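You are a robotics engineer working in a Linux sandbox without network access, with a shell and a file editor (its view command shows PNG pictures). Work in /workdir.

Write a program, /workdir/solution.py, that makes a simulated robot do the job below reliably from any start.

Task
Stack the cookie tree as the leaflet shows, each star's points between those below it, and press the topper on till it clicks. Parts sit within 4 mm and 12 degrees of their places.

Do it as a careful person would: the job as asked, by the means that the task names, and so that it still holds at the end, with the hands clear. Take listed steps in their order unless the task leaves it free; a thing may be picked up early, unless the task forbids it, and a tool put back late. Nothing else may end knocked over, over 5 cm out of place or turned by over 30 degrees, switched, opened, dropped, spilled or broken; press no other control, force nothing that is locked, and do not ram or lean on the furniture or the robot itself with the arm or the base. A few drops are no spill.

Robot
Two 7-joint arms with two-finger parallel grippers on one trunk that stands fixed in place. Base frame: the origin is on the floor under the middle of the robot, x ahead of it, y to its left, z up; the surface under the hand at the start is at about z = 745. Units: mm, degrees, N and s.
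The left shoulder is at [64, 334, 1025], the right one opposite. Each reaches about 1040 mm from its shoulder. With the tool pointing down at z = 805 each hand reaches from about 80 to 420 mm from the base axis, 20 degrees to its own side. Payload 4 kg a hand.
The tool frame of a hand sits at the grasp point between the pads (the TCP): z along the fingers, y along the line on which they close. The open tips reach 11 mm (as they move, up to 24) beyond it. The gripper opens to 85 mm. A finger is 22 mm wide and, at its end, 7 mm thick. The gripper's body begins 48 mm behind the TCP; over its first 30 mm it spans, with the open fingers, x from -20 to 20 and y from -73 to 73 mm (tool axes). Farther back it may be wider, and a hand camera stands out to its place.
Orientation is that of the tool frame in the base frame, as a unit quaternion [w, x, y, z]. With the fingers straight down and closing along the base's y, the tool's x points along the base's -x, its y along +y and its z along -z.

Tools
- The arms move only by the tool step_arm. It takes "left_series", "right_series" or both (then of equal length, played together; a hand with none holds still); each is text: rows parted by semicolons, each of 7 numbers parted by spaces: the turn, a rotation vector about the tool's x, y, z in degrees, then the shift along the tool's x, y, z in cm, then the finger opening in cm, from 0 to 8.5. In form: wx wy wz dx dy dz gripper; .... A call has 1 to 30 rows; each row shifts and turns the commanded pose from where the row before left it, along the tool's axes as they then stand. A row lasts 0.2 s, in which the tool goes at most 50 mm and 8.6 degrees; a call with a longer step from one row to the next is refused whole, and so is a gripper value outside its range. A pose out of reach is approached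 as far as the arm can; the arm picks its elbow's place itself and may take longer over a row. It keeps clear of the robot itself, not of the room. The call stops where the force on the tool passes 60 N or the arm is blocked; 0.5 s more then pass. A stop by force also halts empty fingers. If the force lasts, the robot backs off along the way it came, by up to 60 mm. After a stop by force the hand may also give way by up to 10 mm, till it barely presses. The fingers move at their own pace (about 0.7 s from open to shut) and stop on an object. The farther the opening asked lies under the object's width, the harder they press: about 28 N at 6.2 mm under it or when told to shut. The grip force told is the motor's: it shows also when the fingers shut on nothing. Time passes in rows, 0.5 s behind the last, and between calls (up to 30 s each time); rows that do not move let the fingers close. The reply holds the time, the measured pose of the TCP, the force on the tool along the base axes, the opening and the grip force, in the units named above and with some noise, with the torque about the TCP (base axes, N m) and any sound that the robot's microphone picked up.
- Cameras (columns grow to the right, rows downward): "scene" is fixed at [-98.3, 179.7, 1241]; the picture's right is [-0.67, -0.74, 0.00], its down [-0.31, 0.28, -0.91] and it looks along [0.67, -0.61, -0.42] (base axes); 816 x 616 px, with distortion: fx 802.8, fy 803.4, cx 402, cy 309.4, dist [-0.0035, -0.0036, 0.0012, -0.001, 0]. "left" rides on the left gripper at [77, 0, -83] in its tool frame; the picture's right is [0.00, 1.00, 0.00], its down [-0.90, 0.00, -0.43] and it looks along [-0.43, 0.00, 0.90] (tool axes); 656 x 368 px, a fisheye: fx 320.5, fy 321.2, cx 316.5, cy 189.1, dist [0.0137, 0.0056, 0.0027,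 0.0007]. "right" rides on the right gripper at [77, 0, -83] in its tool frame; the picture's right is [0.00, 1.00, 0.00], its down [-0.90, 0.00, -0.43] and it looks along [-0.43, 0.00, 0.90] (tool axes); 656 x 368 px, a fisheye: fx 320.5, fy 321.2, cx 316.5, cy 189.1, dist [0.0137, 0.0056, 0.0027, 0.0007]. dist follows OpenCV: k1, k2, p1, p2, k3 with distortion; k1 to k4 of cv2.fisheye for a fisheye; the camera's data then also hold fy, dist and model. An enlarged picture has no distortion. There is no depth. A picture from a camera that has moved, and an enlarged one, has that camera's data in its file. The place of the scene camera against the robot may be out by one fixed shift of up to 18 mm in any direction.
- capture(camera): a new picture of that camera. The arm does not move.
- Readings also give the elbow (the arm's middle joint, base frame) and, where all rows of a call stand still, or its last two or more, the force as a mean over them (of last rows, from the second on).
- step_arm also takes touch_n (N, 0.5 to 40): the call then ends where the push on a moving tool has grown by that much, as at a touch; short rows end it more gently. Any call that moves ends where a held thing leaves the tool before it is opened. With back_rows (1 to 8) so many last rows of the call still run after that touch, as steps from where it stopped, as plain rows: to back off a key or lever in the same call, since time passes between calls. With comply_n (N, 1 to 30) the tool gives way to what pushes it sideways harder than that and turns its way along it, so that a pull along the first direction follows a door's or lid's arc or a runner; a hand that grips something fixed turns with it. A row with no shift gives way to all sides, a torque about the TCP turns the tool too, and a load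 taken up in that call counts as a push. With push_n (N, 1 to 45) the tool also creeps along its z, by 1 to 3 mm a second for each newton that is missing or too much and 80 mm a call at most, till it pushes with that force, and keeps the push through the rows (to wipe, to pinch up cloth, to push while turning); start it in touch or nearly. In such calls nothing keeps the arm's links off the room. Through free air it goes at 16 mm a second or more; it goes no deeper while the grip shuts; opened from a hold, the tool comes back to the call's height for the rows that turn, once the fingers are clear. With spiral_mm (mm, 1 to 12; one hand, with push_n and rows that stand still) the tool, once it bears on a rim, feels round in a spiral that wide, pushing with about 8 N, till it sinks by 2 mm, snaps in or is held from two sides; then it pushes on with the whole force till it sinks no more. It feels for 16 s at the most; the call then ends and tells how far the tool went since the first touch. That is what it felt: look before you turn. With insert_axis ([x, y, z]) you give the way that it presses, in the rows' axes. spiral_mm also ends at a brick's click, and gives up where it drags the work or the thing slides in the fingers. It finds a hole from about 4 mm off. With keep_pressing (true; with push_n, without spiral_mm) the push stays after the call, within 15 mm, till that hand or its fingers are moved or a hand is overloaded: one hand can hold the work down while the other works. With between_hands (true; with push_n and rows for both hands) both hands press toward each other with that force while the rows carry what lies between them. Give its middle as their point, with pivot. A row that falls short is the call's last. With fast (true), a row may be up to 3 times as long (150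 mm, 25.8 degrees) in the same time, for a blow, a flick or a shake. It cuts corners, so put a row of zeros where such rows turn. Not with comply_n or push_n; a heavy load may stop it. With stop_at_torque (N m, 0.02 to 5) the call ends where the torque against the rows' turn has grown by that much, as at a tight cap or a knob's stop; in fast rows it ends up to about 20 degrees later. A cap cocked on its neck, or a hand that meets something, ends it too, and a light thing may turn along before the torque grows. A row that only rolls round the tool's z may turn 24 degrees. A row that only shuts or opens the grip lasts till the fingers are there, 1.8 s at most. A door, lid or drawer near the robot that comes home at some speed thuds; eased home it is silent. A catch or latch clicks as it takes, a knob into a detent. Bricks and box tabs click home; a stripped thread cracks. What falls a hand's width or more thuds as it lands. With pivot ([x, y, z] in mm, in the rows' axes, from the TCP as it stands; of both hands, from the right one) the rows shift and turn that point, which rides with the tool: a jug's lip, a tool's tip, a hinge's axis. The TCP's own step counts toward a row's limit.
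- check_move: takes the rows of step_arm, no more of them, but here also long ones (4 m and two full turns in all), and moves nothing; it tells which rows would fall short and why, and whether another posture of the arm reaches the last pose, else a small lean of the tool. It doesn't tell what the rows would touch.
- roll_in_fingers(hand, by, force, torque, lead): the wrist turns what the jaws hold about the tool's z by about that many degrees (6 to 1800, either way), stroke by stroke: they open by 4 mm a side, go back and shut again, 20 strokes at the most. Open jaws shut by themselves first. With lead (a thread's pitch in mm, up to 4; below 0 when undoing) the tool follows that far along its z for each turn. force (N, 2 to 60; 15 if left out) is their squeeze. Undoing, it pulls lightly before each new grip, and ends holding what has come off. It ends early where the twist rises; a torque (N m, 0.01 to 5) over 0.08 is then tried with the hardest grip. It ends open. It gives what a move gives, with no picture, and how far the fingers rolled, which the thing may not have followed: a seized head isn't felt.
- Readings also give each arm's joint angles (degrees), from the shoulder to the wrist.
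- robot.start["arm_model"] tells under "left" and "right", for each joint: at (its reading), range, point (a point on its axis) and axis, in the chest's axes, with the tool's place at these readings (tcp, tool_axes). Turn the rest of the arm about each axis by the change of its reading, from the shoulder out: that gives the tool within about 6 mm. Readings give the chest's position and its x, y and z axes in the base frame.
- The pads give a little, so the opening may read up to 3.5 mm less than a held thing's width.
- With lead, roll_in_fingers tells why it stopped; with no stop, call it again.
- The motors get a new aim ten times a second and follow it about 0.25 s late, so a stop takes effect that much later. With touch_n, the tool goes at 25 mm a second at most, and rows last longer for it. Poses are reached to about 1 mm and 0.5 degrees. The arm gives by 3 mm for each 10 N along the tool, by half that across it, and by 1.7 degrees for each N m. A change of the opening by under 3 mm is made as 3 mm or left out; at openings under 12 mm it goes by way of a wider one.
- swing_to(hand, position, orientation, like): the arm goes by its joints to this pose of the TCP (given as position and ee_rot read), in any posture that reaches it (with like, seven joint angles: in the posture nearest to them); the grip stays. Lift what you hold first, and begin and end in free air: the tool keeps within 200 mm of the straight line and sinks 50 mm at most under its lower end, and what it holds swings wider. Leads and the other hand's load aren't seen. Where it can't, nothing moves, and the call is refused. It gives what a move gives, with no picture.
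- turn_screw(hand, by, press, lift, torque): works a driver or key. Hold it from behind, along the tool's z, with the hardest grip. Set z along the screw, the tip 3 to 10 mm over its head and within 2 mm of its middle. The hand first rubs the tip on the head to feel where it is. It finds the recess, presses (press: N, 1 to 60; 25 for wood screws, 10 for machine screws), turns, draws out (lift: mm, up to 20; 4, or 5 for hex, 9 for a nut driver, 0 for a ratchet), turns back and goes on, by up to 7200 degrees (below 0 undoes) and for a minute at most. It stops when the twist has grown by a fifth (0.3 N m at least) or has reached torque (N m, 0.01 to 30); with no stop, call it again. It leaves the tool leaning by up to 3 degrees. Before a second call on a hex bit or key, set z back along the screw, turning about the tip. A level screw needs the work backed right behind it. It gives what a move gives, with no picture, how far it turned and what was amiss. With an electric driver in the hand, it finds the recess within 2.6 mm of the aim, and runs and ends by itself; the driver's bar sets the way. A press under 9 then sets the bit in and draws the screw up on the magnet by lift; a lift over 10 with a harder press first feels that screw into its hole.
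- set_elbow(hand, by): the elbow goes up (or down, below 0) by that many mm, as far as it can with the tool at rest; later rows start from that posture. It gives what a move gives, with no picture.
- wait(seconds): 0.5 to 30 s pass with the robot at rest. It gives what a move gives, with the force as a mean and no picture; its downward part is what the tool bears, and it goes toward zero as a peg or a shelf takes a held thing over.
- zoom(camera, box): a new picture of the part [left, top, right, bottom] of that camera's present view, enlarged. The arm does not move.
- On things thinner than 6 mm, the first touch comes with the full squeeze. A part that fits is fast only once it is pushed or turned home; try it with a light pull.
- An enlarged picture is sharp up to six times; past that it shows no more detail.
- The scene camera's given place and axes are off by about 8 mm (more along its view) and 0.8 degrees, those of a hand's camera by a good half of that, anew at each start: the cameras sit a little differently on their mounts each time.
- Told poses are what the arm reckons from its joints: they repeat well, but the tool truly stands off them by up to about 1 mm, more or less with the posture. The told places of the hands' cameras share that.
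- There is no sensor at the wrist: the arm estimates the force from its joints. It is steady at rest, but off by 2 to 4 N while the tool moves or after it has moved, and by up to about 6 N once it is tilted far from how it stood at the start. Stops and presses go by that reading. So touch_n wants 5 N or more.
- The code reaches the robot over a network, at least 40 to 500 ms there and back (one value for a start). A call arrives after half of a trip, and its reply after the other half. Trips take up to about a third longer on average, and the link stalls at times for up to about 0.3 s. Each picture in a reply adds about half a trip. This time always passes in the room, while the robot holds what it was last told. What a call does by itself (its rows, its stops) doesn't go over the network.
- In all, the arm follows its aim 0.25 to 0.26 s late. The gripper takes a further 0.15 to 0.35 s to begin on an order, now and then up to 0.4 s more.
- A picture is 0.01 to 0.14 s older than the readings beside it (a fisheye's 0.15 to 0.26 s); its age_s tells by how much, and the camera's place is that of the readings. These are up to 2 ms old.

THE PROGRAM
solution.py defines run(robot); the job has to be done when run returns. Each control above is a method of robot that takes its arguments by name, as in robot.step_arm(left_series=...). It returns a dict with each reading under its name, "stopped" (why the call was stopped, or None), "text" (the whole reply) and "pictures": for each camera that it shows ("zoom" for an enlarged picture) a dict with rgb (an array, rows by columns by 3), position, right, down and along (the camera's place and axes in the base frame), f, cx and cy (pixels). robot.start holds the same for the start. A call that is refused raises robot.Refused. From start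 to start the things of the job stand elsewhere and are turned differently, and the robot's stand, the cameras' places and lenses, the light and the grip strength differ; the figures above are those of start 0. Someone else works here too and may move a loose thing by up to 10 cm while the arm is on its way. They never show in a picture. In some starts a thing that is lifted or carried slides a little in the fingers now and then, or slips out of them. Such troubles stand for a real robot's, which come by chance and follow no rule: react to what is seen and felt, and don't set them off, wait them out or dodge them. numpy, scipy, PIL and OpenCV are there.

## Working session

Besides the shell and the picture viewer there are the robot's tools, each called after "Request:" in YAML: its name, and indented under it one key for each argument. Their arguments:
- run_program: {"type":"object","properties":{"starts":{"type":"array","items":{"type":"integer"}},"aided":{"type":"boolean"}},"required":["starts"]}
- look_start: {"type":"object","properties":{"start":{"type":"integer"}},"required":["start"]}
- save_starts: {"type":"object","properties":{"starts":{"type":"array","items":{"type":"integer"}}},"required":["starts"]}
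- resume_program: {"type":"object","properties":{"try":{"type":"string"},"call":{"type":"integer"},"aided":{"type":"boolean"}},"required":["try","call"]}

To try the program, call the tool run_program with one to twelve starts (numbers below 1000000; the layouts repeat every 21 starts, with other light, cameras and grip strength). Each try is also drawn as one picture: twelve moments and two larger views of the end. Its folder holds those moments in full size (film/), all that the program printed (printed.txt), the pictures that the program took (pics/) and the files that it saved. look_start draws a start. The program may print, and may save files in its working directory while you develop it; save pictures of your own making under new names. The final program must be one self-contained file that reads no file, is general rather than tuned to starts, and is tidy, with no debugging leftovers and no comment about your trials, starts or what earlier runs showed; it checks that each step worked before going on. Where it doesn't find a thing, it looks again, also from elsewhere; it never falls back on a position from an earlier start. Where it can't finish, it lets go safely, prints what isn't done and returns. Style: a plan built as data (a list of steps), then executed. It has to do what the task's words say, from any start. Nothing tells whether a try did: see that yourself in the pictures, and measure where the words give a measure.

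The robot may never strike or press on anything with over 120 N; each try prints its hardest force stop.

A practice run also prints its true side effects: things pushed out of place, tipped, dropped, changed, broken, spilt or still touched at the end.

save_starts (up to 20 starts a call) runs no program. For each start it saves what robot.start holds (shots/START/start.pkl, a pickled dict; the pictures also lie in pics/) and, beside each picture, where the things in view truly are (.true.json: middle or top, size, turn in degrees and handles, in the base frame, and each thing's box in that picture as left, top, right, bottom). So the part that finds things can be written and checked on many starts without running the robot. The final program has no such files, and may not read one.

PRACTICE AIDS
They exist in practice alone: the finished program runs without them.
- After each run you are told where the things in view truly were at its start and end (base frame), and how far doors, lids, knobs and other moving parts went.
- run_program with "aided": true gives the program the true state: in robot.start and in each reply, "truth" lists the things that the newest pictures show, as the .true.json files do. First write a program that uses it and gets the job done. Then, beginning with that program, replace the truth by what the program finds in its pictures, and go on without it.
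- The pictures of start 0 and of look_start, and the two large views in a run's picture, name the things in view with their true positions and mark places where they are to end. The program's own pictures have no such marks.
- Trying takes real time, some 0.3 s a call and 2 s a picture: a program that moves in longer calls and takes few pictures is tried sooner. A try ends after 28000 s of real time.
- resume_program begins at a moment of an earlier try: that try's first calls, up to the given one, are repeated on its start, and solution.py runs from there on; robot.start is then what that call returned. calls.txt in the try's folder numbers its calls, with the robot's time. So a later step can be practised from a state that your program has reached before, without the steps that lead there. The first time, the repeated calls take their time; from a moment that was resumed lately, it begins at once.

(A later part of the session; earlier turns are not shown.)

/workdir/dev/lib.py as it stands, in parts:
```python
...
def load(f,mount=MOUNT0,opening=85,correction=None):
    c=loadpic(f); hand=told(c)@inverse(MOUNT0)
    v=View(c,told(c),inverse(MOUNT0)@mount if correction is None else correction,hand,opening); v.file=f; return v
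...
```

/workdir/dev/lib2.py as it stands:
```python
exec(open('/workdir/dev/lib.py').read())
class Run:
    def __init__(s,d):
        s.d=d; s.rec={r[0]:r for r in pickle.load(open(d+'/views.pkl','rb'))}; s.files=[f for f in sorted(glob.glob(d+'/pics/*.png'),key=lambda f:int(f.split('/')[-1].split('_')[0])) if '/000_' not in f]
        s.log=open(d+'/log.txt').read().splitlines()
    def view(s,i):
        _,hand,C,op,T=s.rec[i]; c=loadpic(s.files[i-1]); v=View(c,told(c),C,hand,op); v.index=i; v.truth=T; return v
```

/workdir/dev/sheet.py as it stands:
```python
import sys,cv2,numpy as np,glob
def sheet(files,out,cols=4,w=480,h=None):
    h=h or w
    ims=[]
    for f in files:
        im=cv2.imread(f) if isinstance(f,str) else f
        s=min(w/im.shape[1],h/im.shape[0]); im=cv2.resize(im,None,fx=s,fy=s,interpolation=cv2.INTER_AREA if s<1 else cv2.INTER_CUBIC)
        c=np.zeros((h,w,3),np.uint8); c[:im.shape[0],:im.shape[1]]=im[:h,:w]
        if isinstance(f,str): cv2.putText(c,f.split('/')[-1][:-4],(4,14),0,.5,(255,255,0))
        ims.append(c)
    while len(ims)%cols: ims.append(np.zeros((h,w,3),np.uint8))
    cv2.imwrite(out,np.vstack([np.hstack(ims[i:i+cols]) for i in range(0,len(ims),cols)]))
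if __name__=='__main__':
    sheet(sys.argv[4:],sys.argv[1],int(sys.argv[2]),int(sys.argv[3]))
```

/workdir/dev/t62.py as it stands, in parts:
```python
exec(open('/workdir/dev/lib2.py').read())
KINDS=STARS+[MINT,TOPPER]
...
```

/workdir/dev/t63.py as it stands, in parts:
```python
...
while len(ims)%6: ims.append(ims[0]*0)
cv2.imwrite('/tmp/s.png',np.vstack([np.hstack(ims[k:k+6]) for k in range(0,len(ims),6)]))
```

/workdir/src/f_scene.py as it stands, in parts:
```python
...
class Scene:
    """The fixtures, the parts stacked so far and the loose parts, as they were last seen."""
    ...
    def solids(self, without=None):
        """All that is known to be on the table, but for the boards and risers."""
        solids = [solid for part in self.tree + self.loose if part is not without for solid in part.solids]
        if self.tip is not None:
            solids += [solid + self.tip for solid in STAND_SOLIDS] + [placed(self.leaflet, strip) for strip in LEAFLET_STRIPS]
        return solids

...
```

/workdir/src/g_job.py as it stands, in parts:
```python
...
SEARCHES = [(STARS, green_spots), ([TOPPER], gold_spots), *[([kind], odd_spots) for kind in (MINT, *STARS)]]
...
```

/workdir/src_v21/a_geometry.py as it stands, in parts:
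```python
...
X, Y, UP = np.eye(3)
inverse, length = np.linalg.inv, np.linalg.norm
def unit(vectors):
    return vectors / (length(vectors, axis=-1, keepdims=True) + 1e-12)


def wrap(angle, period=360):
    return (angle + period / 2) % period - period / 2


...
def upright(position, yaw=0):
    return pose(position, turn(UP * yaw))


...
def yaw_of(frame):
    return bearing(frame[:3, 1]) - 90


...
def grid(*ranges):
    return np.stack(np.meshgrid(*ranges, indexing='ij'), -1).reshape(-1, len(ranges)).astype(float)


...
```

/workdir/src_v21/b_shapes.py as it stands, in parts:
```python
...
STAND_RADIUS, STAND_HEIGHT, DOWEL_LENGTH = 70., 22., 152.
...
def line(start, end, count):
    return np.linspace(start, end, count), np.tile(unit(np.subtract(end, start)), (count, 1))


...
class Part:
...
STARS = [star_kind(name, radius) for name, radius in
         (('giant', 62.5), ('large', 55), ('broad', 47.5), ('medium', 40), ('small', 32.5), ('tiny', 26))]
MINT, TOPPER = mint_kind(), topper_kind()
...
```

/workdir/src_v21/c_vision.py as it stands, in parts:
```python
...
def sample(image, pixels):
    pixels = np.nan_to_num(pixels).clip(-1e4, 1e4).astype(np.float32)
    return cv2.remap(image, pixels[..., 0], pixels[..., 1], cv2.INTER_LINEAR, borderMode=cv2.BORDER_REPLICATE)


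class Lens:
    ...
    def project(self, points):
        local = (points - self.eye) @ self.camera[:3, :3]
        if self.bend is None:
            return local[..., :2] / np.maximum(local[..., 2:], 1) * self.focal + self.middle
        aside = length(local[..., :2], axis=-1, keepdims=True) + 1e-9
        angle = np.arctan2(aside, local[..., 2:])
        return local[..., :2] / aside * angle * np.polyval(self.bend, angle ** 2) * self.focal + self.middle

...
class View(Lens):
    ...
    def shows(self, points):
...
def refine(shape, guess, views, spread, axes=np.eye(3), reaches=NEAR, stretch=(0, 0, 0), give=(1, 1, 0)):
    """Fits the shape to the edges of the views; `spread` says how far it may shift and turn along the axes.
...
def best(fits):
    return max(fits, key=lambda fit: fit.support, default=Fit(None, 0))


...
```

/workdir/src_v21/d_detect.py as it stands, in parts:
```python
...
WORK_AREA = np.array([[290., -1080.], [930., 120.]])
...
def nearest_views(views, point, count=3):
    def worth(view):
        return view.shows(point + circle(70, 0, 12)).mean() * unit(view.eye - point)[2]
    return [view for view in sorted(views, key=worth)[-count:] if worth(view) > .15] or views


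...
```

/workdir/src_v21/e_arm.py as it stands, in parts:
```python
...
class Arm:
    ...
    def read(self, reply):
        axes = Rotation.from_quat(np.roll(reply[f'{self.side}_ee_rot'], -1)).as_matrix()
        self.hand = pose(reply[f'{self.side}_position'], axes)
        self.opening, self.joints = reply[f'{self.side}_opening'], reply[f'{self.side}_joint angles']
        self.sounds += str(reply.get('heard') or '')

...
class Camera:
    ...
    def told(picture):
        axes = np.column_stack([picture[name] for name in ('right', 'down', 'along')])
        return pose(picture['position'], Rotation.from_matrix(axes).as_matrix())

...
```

View /workdir/runs/030_start158/film.png

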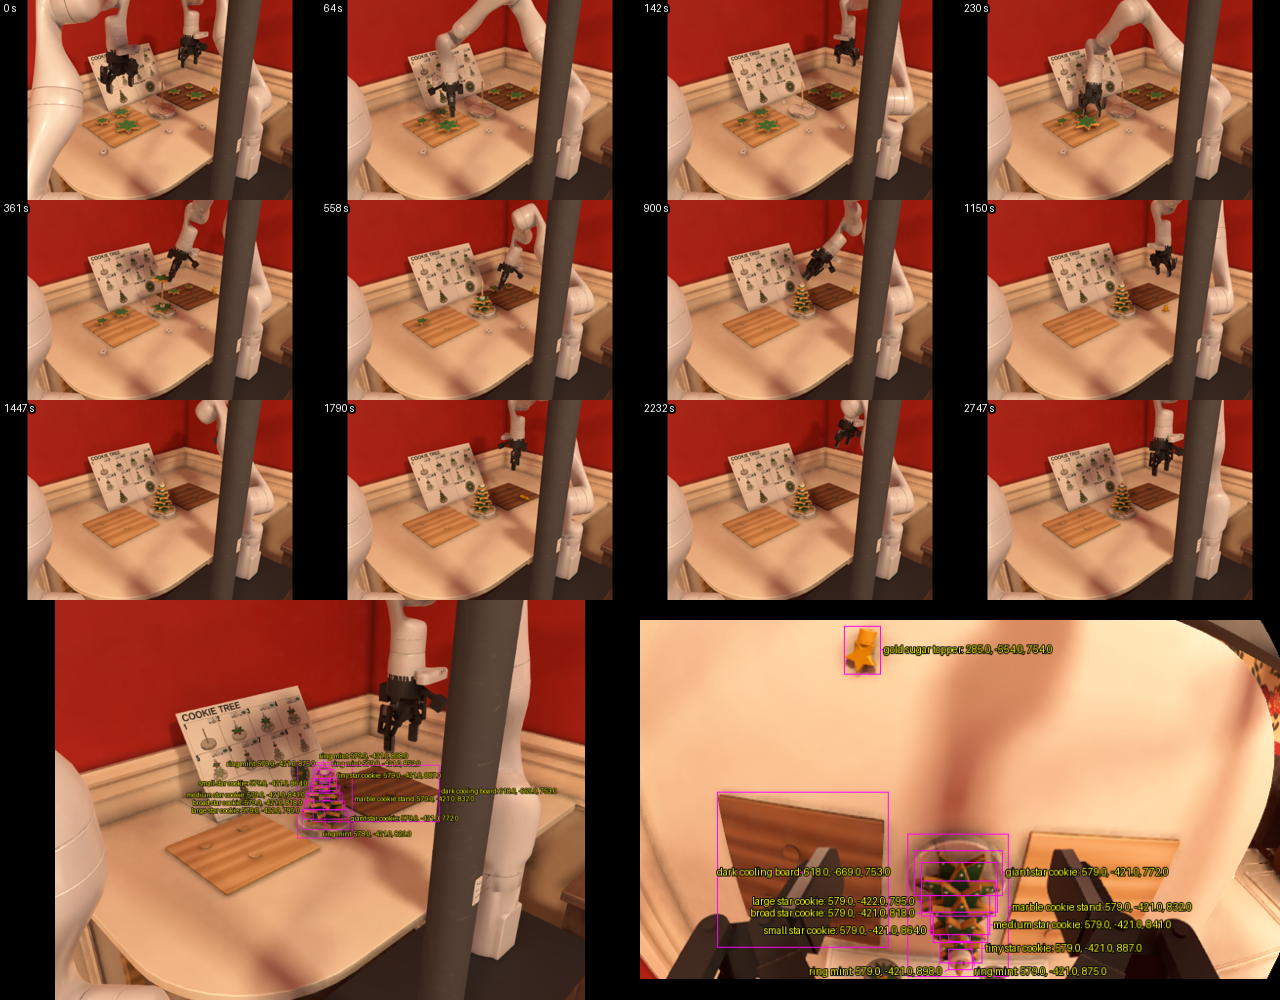

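```bash
cd /workdir && cat > /tmp/slips.py <<'E'
import glob,re,numpy as np
n=0
for d in sorted(glob.glob('/workdir/runs/0[23]*_start*')):
    if int(d.split('/')[-1][:3])<20: continue
    try: L=open(d+'/log.txt').read().splitlines()
    except: continue
    tip=None; lift=None; part=''; n+=1
    for i,l in enumerate(L):
        t=float(l[1:l.index(' c')]) if l.startswith('[') and ' c' in l[:14] else None
        if '] stand ' in l or '] dowel ' in l:
            m=re.search(r'\[\s*([-\d.]+)\s+([-\d.]+)\s+([-\d.]+)\s*\]',l[14:]); tip=np.array(list(map(float,m.groups())))
        if '] gauge' in l: lift=t
        if '=====' in l: part=l.split('=====')[1].split('(')[0][12:]
        if 'left the tool' in l and 'STOP' in l:
            m=re.search(r'\[([-\d.]+), ([-\d.]+), ([-\d.]+)\]',l); p=np.array(list(map(float,m.groups())))
            print(d[-12:],part,'dt %.0f'%(t-lift),p.round(),'from tip %.0f'%np.linalg.norm((p-tip)[:2]))
print(n)
E
python3 /tmp/slips.py; cat > /tmp/tab.py <<'E'
exec(open('/workdir/dev/lib2.py').read())
ims=[]
for d in ('030_start158','030_start155','030_start148'):
    R=Run('/workdir/runs/'+d); V=[R.view(i) for i in range(1,7)]
    P=grid(np.arange(0,1000,3),np.arange(-1300,400,3),[745]).reshape(334,567,3)
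    W=np.array([v.shows(P)*np.clip(unit(v.eye-P)[...,2],0,1)**10+1e-12 for v in V]); Cc=np.array([sample(v.colour,v.project(P)) for v in V])
    im=((Cc*W[...,None]).sum(0)/W.sum(0)[...,None]*(W.max(0)>1e-9)[...,None]).astype(np.uint8)[...,::-1].copy()
    for x in range(0,1000,100): cv2.line(im,(0,x//3),(567,x//3),(255,0,0),1); cv2.putText(im,str(x),(0,x//3),0,.35,(255,255,255))
    for y in range(-1300,400,200): cv2.putText(im,str(y),((y+1300)//3,330),0,.35,(255,255,255))
    ims.append(im)
cv2.imwrite('/tmp/s.png',cv2.resize(np.vstack(ims),None,fx=1.4,fy=1.4))
E
python3 /tmp/tab.py
```

```text
Traceback (most recent call last):
  File "/tmp/slips.py", line 16, in <module>
    print(d[-12:],part,'dt %.0f'%(t-lift),p.round(),'from tip %.0f'%np.linalg.norm((p-tip)[:2]))
                                  ~^~~~~
TypeError: unsupported operand type(s) for -: 'float' and 'NoneType'
```

View /tmp/s.png

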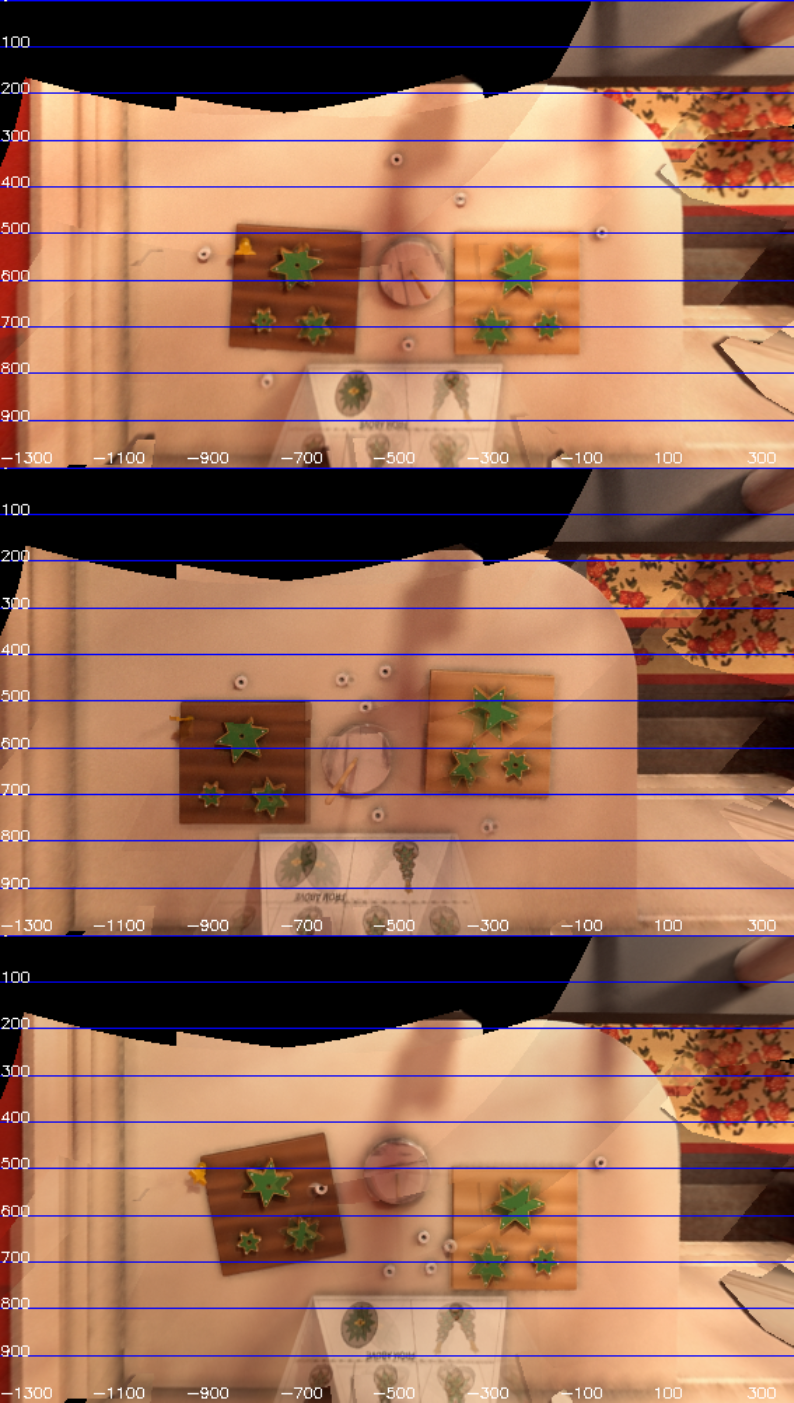

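```bash
cd /workdir && sed -i "s/'dt %.0f'%(t-lift)/'dt %.0f'%((t or 0)-(lift or 0))/; s/if '\] gauge' in l/if ' gauge ' in l/" /tmp/slips.py && python3 /tmp/slips.py; cat > /tmp/area.py <<'E'
exec(open('/workdir/dev/lib2.py').read())
KINDS=STARS+[MINT,TOPPER]
import sys
for d in sorted(glob.glob('/workdir/runs/0[23][09]_start*'))[int(sys.argv[1])::2]:
    try:
        R=Run(d); V=[R.view(i) for i in range(1,7)]
        st=[pickle.load(open(f,'rb')) for f in sorted(glob.glob(d+'/state*.pkl'))]; s=[s for s in st if 'part 1,' in s['what']][0]
    except Exception as e: print(d,e); continue
    for v in V: v.camera=v.told@s['corr']
    sc=Scene(); P=lambda L:[Part(KINDS[k],f) for k,f in L]
    sc.tip,sc.leaflet,sc.boards,sc.risers=s['tip'],s['leaflet'],s['boards'],s['risers']; L=P(s['loose']); out=[]
    for x0 in (290,190):
        WORK_AREA[0,0]=x0; row=[]
        for kinds,fn in SEARCHES[:3]:
            sc.loose=[p for p in L if (p.kind in STARS and kinds is not STARS) or (p.kind is TOPPER and kinds==[MINT])]
            spots=fn(V,sc.solids()+(sc.risers if fn is odd_spots else []),max(k.radius for k in kinds))[:15]
            row.append(''.join('+' if any(p.kind in kinds and length((p.middle-q)[:2])<20 for p in L) else '-' for q in spots))
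        out.append(row)
    print(d[-12:],*out)
E
(python3 /tmp/area.py 0 & python3 /tmp/area.py 1; wait)
```

```text
s/020_start6  dt 139 [ 665. -647.  873.] from tip 202
s/021_start0  1, the giant star  dt 20 [ 561. -282.  972.] from tip 167
/023_start52  10, the mint  dt 10 [ 521. -247.  979.] from tip 180
/025_start50  11, the tiny star  dt 7 [ 438. -631.  982.] from tip 209
/025_start60  1, the giant star  dt 7 [ 563. -400.  989.] from tip 60
/025_start60  11, the tiny star  dt 13 [ 496. -521.  984.] from tip 139
/025_start60  13, the topper  dt 17 [ 470. -572.  843.] from tip 192
026_start101  3, the large star  dt 4 [ 521. -670.  961.] from tip 300
026_start101  5, the broad star  dt 29 [ 388. -429.  938.] from tip 41
026_start101  11, the tiny star  dt 5 [ 700. -933.  953.] from tip 613
026_start106  7, the medium star  dt 30 [ 530. -238.  789.] from tip 213
027_start111  13, the topper  dt 1 [ 533. -230.  798.] from tip 257
027_start113  3, the large star  dt 29 [ 436. -624.  779.] from tip 204
027_start113  5, the broad star  dt 5 [ 612. -399.  970.] from tip 131
027_start113  13, the topper  dt 3 [ 470. -587.  842.] from tip 160
030_start148  1, the giant star  dt 4 [ 600. -238.  901.] from tip 229
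030_start148  4, the mint  dt 4 [ 643. -398.  949.] from tip 144
030_start148  9, the small star  dt 20 [ 452. -672.  844.] from tip 231
030_start148  13, the topper  dt 2 [ 580. -275.  800.] from tip 189
030_start155  4, the mint  dt 4 [ 446. -787.  912.] from tip 310
030_start155  11, the tiny star  dt 14 [ 479. -562.  990.] from tip 145
030_start158  9, the small star  dt 5 [ 668. -155.  945.] from tip 280
030_start158  13, the topper  dt 28 [ 529. -274.  830.] from tip 158
030_start158  13, the topper  dt 13 [ 407. -552.  985.] from tip 213
52
/workdir/runs/020_start6 list index out of range
029_start128 ['++++++', '+', '++++++---------'] ['++++++', '+', '++++++---------']
029_start132 ['++++++-', '+', '++++++---------'] ['++++++-', '+', '++++++---------']
029_start138 ['++++++', '+', '++++++---------'] ['++++++', '+', '++++++---------']
029_start140 ['++++++--', '+', '++++++---------'] ['++++++--', '+', '-+-++++-+------']
029_start146 ['++++++-', '+', '++++++---------'] ['++++++-', '+', '++++++---------']
030_start148 ['++++++-', '+', '++++++---------'] ['++++++-', '+', '++++++---------']
030_start155 ['++++++', '+', '++++++---------'] ['++++++', '+', '---++++++------']
030_start159 ['++++++', '+', '++++++---------'] ['++++++', '+', '++++++---------']
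030_start179 ['++++++-', '+', '++++++---------'] ['++++++-', '+', '++++++---------']
030_start184 ['++++++', '+', '++++++---------'] ['++++++', '+', '--+++-+++------']Traceback (most recent call last):
  File "/tmp/area.py", line 16, in <module>
    spots=fn(V,sc.solids()+(sc.risers if fn is odd_spots else []),max(k.radius for k in kinds))[:15]
          ~~^^^^^^^^^^^^^^^^^^^^^^^^^^^^^^^^^^^^^^^^^^^^^^^^^^^^^^^^^^^^^^^^^^^^^^^^^^^^^^^^^^^
  File "/workdir/src/d_detect.py", line 123, in odd_spots
    (slope, noise), clear, pixels = view.gradient('colour'), view.clear_of(known), view.project(points)
                                                             ~~~~~~~~~~~~~^^^^^^^
  File "/workdir/src/c_vision.py", line 95, in clear_of
    cv2.fillConvexPoly(mask, cv2.convexHull(pixels.round().astype(np.int32)), 0)
                             ~~~~~~~~~~~~~~^^^^^^^^^^^^^^^^^^^^^^^^^^^^^^^^^
cv2.error: OpenCV(4.12.0) /io/opencv/modules/imgproc/src/convhull.cpp:143: error: (-215:Assertion failed) total >= 0 && (depth == CV_32F || depth == CV_32S) in function 'convexHull'
```

```bash
cd /workdir && python3 - <<'E'
import pickle,glob
for d in sorted(glob.glob('/workdir/runs/020*')):
    for f in sorted(glob.glob(d+'/state*.pkl'))[-1:]:
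        s=pickle.load(open(f,'rb')); print(d,[getattr(r,'shape',None) for r in s['risers']][:2])
E
cat dev/lib.py | head -30; cat > dev/t70.py <<'E'
exec(open('/workdir/dev/lib2.py').read())
import sys,re
KINDS=STARS+[MINT,TOPPER]
def cases():
  for d in sorted(glob.glob('/workdir/runs/02[679]_start*')+glob.glob('/workdir/runs/030_start*')):
    R=Run(d); st={int(f[-7:-4]) if f[-8]=='e' else int(f[-8:-4]):pickle.load(open(f,'rb')) for f in glob.glob(d+'/state*.pkl')}
    wide=[i for i in sorted(R.rec) if i<=len(R.files) and 'zoom' not in R.files[i-1]]
    calls={}
    groups=[wide[k:k+6] for k in range(6,len(wide)-5,6)]
    last=None
    for g in groups:
        T={}
        for i in g:
            for t in R.rec[i][4] or []: T[t['name']]=t
        stand=[t for n,t in T.items() if 'stand' in n]
        if not stand: continue
        c=np.array(stand[0]['centre'])
        stars={k:t for k in range(6) for n,t in T.items() if n.startswith(STARS[k].name) and length((t['centre']-c)[:2])<3 and abs(t['centre'][2]-772-23*k)<3}
        key=tuple((k,t['yaw']) for k,t in stars.items())
        if not stars or key==last: continue
        last=key
        tips=[s['tip'] for s in st.values() if s['tip'] is not None and s['tree']]
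        tip=min(tips,key=lambda p:length((p-c)[:2])) if tips else None
        if tip is None or length((tip-c)[:2])>4: continue
        yield d,R,g,tip,stars
if __name__=='__main__':
  for n,(d,R,g,tip,stars) in enumerate(cases()):
    if n%2!=int(sys.argv[1]): continue
    V=nearest_views([R.view(i) for i in g],tip-UP*100,3); row=[]; t0=time.time()
    for k,t in stars.items():
        fr=upright(tip+UP*(22.8*k-DOWEL_LENGTH),t['yaw'])
        F=[refine(STARS[k].shape,fr@upright((0,0,0),a+2),V,[1,1,.5,0,0,4],give=(0,0,0)) for a in np.arange(-30,30,7.5)]
        b=best(F); o=best([f for f in F if abs(wrap(yaw_of(f.frame)-yaw_of(b.frame),60))>6])
        row.append('%d:%5.1f %.2f/%.2f'%(k,wrap(yaw_of(b.frame)-t['yaw'],60),b.support,o.support))
    print(d[-12:],g[0],' | '.join(row),'%.1fs'%(time.time()-t0),flush=True)
E
(python3 dev/t70.py 0 > /tmp/o0 & python3 dev/t70.py 1 >/tmp/o1; wait); sort /tmp/o0 /tmp/o1
```

```text
/workdir/runs/020_start0 [(3,), (3,)]
import sys,json,pickle,glob,os,time
sys.path.insert(0,'/workdir/dev')
for _f in sorted(glob.glob('/workdir/src/*.py')): exec(compile(open(_f).read(),_f,'exec'))
from sheet import sheet
np.set_printoptions(precision=2,suppress=True,linewidth=200)
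_a=np.arcsin(.43)
MOUNT0=pose([77,0,-84.1],np.array([[0,1,0],[-np.cos(_a),0,-np.sin(_a)],[-np.sin(_a),0,np.cos(_a)]]).T)
def loadpic(f):
    c=json.load(open(f[:-4]+'.json')); c['rgb']=cv2.imread(f)[...,::-1].copy(); return c
def told(c):
    u,_,v=np.linalg.svd(np.column_stack([c['right'],c['down'],c['along']])); return pose(c['position'],u@v)
def load(f,mount=MOUNT0,opening=85,correction=None):
    c=loadpic(f); hand=told(c)@inverse(MOUNT0)
    v=View(c,told(c),inverse(MOUNT0)@mount if correction is None else correction,hand,opening); v.file=f; return v
def records(run):
    rec=pickle.load(open(run+'/rec.pkl','rb')); fs=[f for f in sorted(glob.glob(run+'/pics/*.png')) if '/000_' not in f]
    return [(t,r,f) for (t,r),f in zip(rec,fs)]
def draw(view,items,k=1):
    im=cv2.resize(view.colour[...,::-1].astype(np.uint8),None,fx=k,fy=k,interpolation=cv2.INTER_CUBIC)
    for it in items:
        shape,frame=it[:2]; col=it[2] if len(it)>2 else (255,255,0)
        if frame is None: continue
        _,px,n=visible_outline(shape,frame,view)
        for p in px: cv2.circle(im,tuple(np.round(((p+.5)*k-.5)*16).astype(int)),14,col,-1,cv2.LINE_AA,4)
    return im
026_start100 127 0:  0.3 0.29/0.20 | 1:  0.2 0.52/0.16 1.0s
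026_start100 173 0: -0.3 0.26/0.15 | 1:  0.2 0.26/0.15 | 2:  0.4 0.42/0.15 1.5s
026_start100 203 0:  1.1 0.28/0.17 | 1:  0.5 0.28/0.18 | 2: -0.7 0.41/0.22 1.5s
026_start100 239 0: -0.1 0.28/0.17 | 1:  0.7 0.26/0.17 | 2: -0.0 0.21/0.15 | 3: -0.5 0.44/0.30 2.0s
026_start100 305 0:  0.1 0.26/0.17 | 1:  0.1 0.24/0.17 | 2:  2.3 0.22/0.15 | 3: -0.1 0.29/0.20 | 4:  0.2 0.43/0.26 2.5s
026_start100 334 0:  0.7 0.29/0.16 | 1:  0.7 0.29/0.16 | 2: -0.0 0.25/0.15 | 3: -0.3 0.30/0.25 | 4: -0.3 0.34/0.23 2.5s
026_start100 93 0: -0.2 0.40/0.11 0.6s
026_start101 127 0:  2.5 0.21/0.17 | 1: -0.3 0.51/0.18 0.7s
026_start101 159 0:  2.8 0.20/0.14 | 1:  0.2 0.41/0.13 1.0s
026_start101 215 0: -0.0 0.28/0.11 | 1:  0.5 0.24/0.15 | 2: -0.7 0.30/0.16 1.3s
026_start101 330 0: -0.4 0.23/0.10 | 1:  0.1 0.22/0.11 | 2:  3.0 0.20/0.13 | 3:  0.1 0.25/0.20 | 4: -2.0 0.14/0.10 2.1s
026_start101 93 0: -0.2 0.46/0.12 0.5s
026_start104 189 0: -0.5 0.28/0.16 | 1: -0.8 0.44/0.15 1.0s
026_start104 273 0: -0.2 0.26/0.15 | 1:-28.2 0.23/0.21 | 2:  0.4 0.43/0.22 1.5s
026_start104 370 0: -0.3 0.20/0.18 | 1:  0.4 0.22/0.17 | 2:  0.5 0.20/0.19 | 3:  0.0 0.29/0.19 | 4:  1.1 0.39/0.19 2.5s
026_start104 93 0: -0.3 0.38/0.10 0.5s
026_start105 130 0:  0.0 0.23/0.12 | 1:  0.2 0.44/0.12 1.1s
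026_start105 208 0:  0.1 0.24/0.12 | 1: -0.1 0.22/0.16 | 2:  0.2 0.39/0.13 1.5s
026_start105 329 0:  0.5 0.25/0.14 | 1:  0.6 0.25/0.16 | 2:  0.5 0.23/0.17 | 3: -0.2 0.33/0.28 2.0s
026_start105 96 0: -0.2 0.41/0.13 0.6s
026_start106 117 0:  0.2 0.23/0.14 | 1: -0.0 0.42/0.16 1.1s
026_start106 165 0:  0.6 0.25/0.17 | 1:  0.5 0.30/0.18 | 2: -0.0 0.49/0.15 1.5s
026_start106 249 0:  0.4 0.30/0.18 | 1:  0.2 0.31/0.25 | 2: -0.1 0.35/0.18 | 3: -0.1 0.44/0.18 2.1s
026_start106 278 0:  1.2 0.27/0.20 | 1:  0.8 0.31/0.19 | 2:  2.2 0.28/0.26 | 3: -0.4 0.34/0.19 | 4:  0.1 0.45/0.21 2.6s
026_start106 344 0: -0.2 0.29/0.21 | 1:  0.2 0.30/0.20 | 2: -0.4 0.32/0.23 | 3:  0.8 0.32/0.24 | 4:  0.7 0.36/0.29 | 5:  5.1 0.38/0.35 3.1s
027_start113 117 0:  0.1 0.29/0.12 | 1: -0.4 0.50/0.18 1.0s
027_start113 183 0:  0.1 0.29/0.11 | 1: -0.1 0.30/0.13 | 2: -0.2 0.43/0.15 1.5s
027_start113 221 0:  0.4 0.29/0.14 | 1:  0.1 0.27/0.15 | 2: -0.1 0.29/0.15 | 3:  0.0 0.29/0.19 2.0s
027_start113 279 0:  0.2 0.29/0.14 | 1:  0.0 0.31/0.17 | 2: -0.1 0.31/0.12 | 3:  2.2 0.25/0.23 | 4: -0.2 0.41/0.26 | 5:  0.4 0.27/0.13 2.9s
027_start113 73 0: -0.2 0.47/0.15 0.5s
027_start114 158 0:  0.4 0.24/0.17 | 1:  0.4 0.23/0.15 | 2:-28.6 0.24/0.21 | 3: -0.6 0.32/0.22 2.2s
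027_start114 208 0:  0.0 0.26/0.15 | 1: -0.1 0.21/0.15 | 2: -0.7 0.23/0.15 | 3: -1.4 0.27/0.18 | 4:  2.8 0.37/0.13 2.6s
027_start114 249 0:  0.4 0.24/0.16 | 1: -0.0 0.23/0.18 | 2: -0.3 0.22/0.20 | 3:  8.3 0.25/0.24 | 4: -0.7 0.28/0.21 | 5:  0.2 0.42/0.33 2.9s
027_start114 73 0: -0.2 0.35/0.11 0.5s
029_start126 149 0:  0.3 0.25/0.16 | 1: -0.4 0.29/0.16 | 2:  0.5 0.41/0.15 1.7s
029_start126 230 0:  0.2 0.31/0.16 | 1:  0.2 0.30/0.16 | 2:  0.7 0.25/0.20 | 3: -2.3 0.30/0.22 | 4:  0.1 0.29/0.25 | 5: -0.5 0.18/0.16 3.1s
029_start128 188 0: -0.1 0.21/0.17 | 1: -0.1 0.27/0.17 | 2:  0.0 0.22/0.16 | 3: -2.7 0.27/0.19 | 4:  2.1 0.32/0.23 | 5: -1.1 0.45/0.16 3.0s
029_start129 188 0:  2.8 0.24/0.17 | 1:  1.4 0.31/0.18 | 2:  0.5 0.25/0.21 | 3:  2.1 0.23/0.20 | 4: -0.7 0.36/0.27 | 5: -0.6 0.47/0.18 3.0s
029_start132 188 0:  0.7 0.30/0.18 | 1:  0.6 0.31/0.18 | 2:  0.4 0.34/0.31 | 3: -3.0 0.19/0.19 | 4:  3.4 0.23/0.15 | 5: -0.1 0.27/0.16 2.9s
029_start132 258 0:  0.6 0.29/0.18 | 1:  0.1 0.34/0.19 | 2:  0.3 0.25/0.25 | 3:  0.3 0.36/0.29 | 4:  1.3 0.20/0.08 | 5:  0.1 0.28/0.15 2.7s
029_start137 227 0:  0.9 0.24/0.16 | 1:  1.9 0.24/0.19 | 2: -0.5 0.26/0.19 | 3:  8.1 0.23/0.20 | 4: -0.3 0.31/0.22 | 5: -0.2 0.37/0.23 2.9s
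029_start137 293 0:  0.5 0.27/0.19 | 1:  1.6 0.24/0.21 | 2: -0.4 0.25/0.18 | 3:  6.9 0.26/0.26 | 4: -0.5 0.30/0.27 | 5:  0.6 0.39/0.26 3.0s
029_start137 58 0:  0.4 0.45/0.15 0.7s
029_start138 188 0:  0.0 0.22/0.15 | 1: -0.1 0.26/0.14 | 2: -3.7 0.22/0.18 | 3: -2.8 0.24/0.23 | 4: -1.6 0.27/0.24 | 5: -0.3 0.43/0.12 3.0s
029_start138 244 0:  0.4 0.27/0.16 | 1:  0.5 0.24/0.18 | 2:  0.1 0.23/0.15 | 3:  0.3 0.23/0.21 | 4:  0.2 0.29/0.27 | 5: -1.1 0.34/0.17 2.9s
029_start139 208 0:  2.7 0.31/0.14 | 1:  1.6 0.30/0.17 | 2:  0.9 0.30/0.17 | 3:  1.9 0.28/0.21 | 4: -0.1 0.35/0.23 | 5: -0.3 0.46/0.19 2.9s
029_start140 197 0:  0.3 0.25/0.17 | 1:  0.1 0.26/0.13 | 2: -0.2 0.28/0.19 | 3:  1.4 0.27/0.23 | 4:  2.9 0.42/0.28 | 5: -0.1 0.28/0.12 3.1s
029_start142 188 0:  0.0 0.28/0.15 | 1:  0.3 0.29/0.16 | 2: -0.6 0.29/0.17 | 3:  2.0 0.32/0.21 | 4:  0.4 0.32/0.24 | 5:  0.1 0.38/0.22 2.7s
029_start142 230 0:  0.3 0.29/0.16 | 1:  1.1 0.31/0.18 | 2: -0.4 0.28/0.15 | 3:  0.8 0.30/0.26 | 4: -0.2 0.30/0.19 | 5: -0.5 0.44/0.23 2.9s
029_start142 250 0:  0.6 0.29/0.16 | 1:  1.6 0.25/0.16 | 2: -0.2 0.26/0.16 | 3:  0.9 0.32/0.22 | 4: -0.2 0.33/0.18 | 5: -0.1 0.39/0.23 2.8s
029_start146 188 0:  7.3 0.22/0.14 | 1:  0.3 0.27/0.17 | 2: -0.1 0.25/0.17 | 3: -2.3 0.25/0.21 | 4: -0.3 0.33/0.25 | 5: -1.2 0.47/0.19 2.6s
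030_start147 188 0: -0.4 0.25/0.13 | 1: -1.1 0.29/0.12 | 2: -0.4 0.26/0.23 | 3:  8.2 0.31/0.26 | 4:  0.3 0.20/0.09 | 5:  1.0 0.26/0.11 2.7s
030_start148 208 0:  2.3 0.25/0.17 | 1:  0.1 0.21/0.16 | 2:  1.4 0.24/0.21 | 3: -0.0 0.40/0.19 1.9s
030_start148 266 0:  3.6 0.26/0.21 | 1:  0.3 0.32/0.15 | 2:  2.1 0.23/0.17 | 3:  1.9 0.30/0.21 | 4: -4.0 0.32/0.20 | 5:  0.0 0.24/0.18 2.9s
030_start148 294 0:  1.6 0.24/0.18 | 1:  1.2 0.28/0.18 | 2:  0.4 0.27/0.23 | 3:  1.7 0.30/0.24 | 4:  6.7 0.28/0.24 | 5:  0.2 0.24/0.21 2.8s
030_start148 99 0:  1.0 0.23/0.15 | 1: -0.4 0.47/0.17 1.2s
030_start151 195 0:  2.1 0.26/0.18 | 1:  2.3 0.19/0.19 | 2: -2.0 0.23/0.16 | 3: -0.0 0.27/0.21 | 4:  1.8 0.26/0.19 | 5:  0.5 0.33/0.21 2.8s
030_start155 180 0: -0.2 0.30/0.17 | 1:  0.5 0.33/0.17 | 2: -0.1 0.28/0.17 | 3: -0.4 0.26/0.23 | 4: -0.3 0.44/0.30 2.7s
030_start155 216 0: -0.2 0.27/0.17 | 1:  0.6 0.29/0.18 | 2:  1.8 0.27/0.17 | 3: -1.9 0.28/0.22 | 4: -0.6 0.36/0.21 | 5:  0.5 0.48/0.24 3.0s
030_start155 85 0: -0.2 0.32/0.14 | 1:  0.4 0.50/0.15 1.2s
030_start158 144 0:  0.2 0.19/0.15 | 1:  0.3 0.23/0.14 | 2:  0.6 0.23/0.13 | 3:  3.7 0.32/0.18 2.1s
030_start158 202 0:  0.2 0.19/0.15 | 1:  0.7 0.24/0.16 | 2:  5.7 0.25/0.22 | 3:  6.5 0.28/0.27 | 4: -0.9 0.32/0.28 | 5:  0.4 0.50/0.14 2.8s
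030_start159 189 0: -0.2 0.29/0.18 | 1:  2.5 0.22/0.22 | 2:  0.2 0.27/0.16 | 3: -0.5 0.29/0.21 | 4:  2.4 0.35/0.18 | 5: -0.4 0.44/0.26 3.1s
030_start163 115 0: -0.1 0.44/0.10 0.6s
030_start163 280 0: -0.3 0.29/0.14 | 1:  0.0 0.27/0.18 | 2: -0.2 0.23/0.16 | 3:  1.8 0.24/0.23 | 4: -1.6 0.25/0.22 | 5: -3.7 0.34/0.25 3.1s
030_start163 308 0: -0.1 0.24/0.14 | 1: -0.8 0.21/0.15 | 2: -0.7 0.20/0.15 | 3:  0.9 0.27/0.21 | 4: -1.0 0.31/0.18 | 5:  0.5 0.38/0.24 2.7s
030_start179 189 0: -0.8 0.34/0.17 | 1:  0.0 0.34/0.15 | 2: -0.3 0.33/0.16 | 3: -2.6 0.40/0.36 | 4: -0.8 0.21/0.17 | 5:  0.8 0.35/0.21 3.0s
030_start180 204 0:  1.9 0.22/0.14 | 1:  0.5 0.31/0.19 | 2:  1.2 0.24/0.21 | 3:  1.7 0.24/0.20 | 4:  8.0 0.29/0.20 | 5: -0.0 0.34/0.30 2.8s
030_start184 153 0:  0.5 0.21/0.12 | 1:  0.3 0.21/0.13 | 2:  0.2 0.21/0.13 | 3: -0.2 0.19/0.19 | 4: -1.7 0.34/0.12 2.4s
030_start184 200 0:  0.2 0.21/0.15 | 1: -0.1 0.25/0.15 | 2:  2.8 0.20/0.14 | 3: -0.2 0.19/0.18 | 4: -1.9 0.29/0.21 | 5:  0.5 0.40/0.24 2.8s
```

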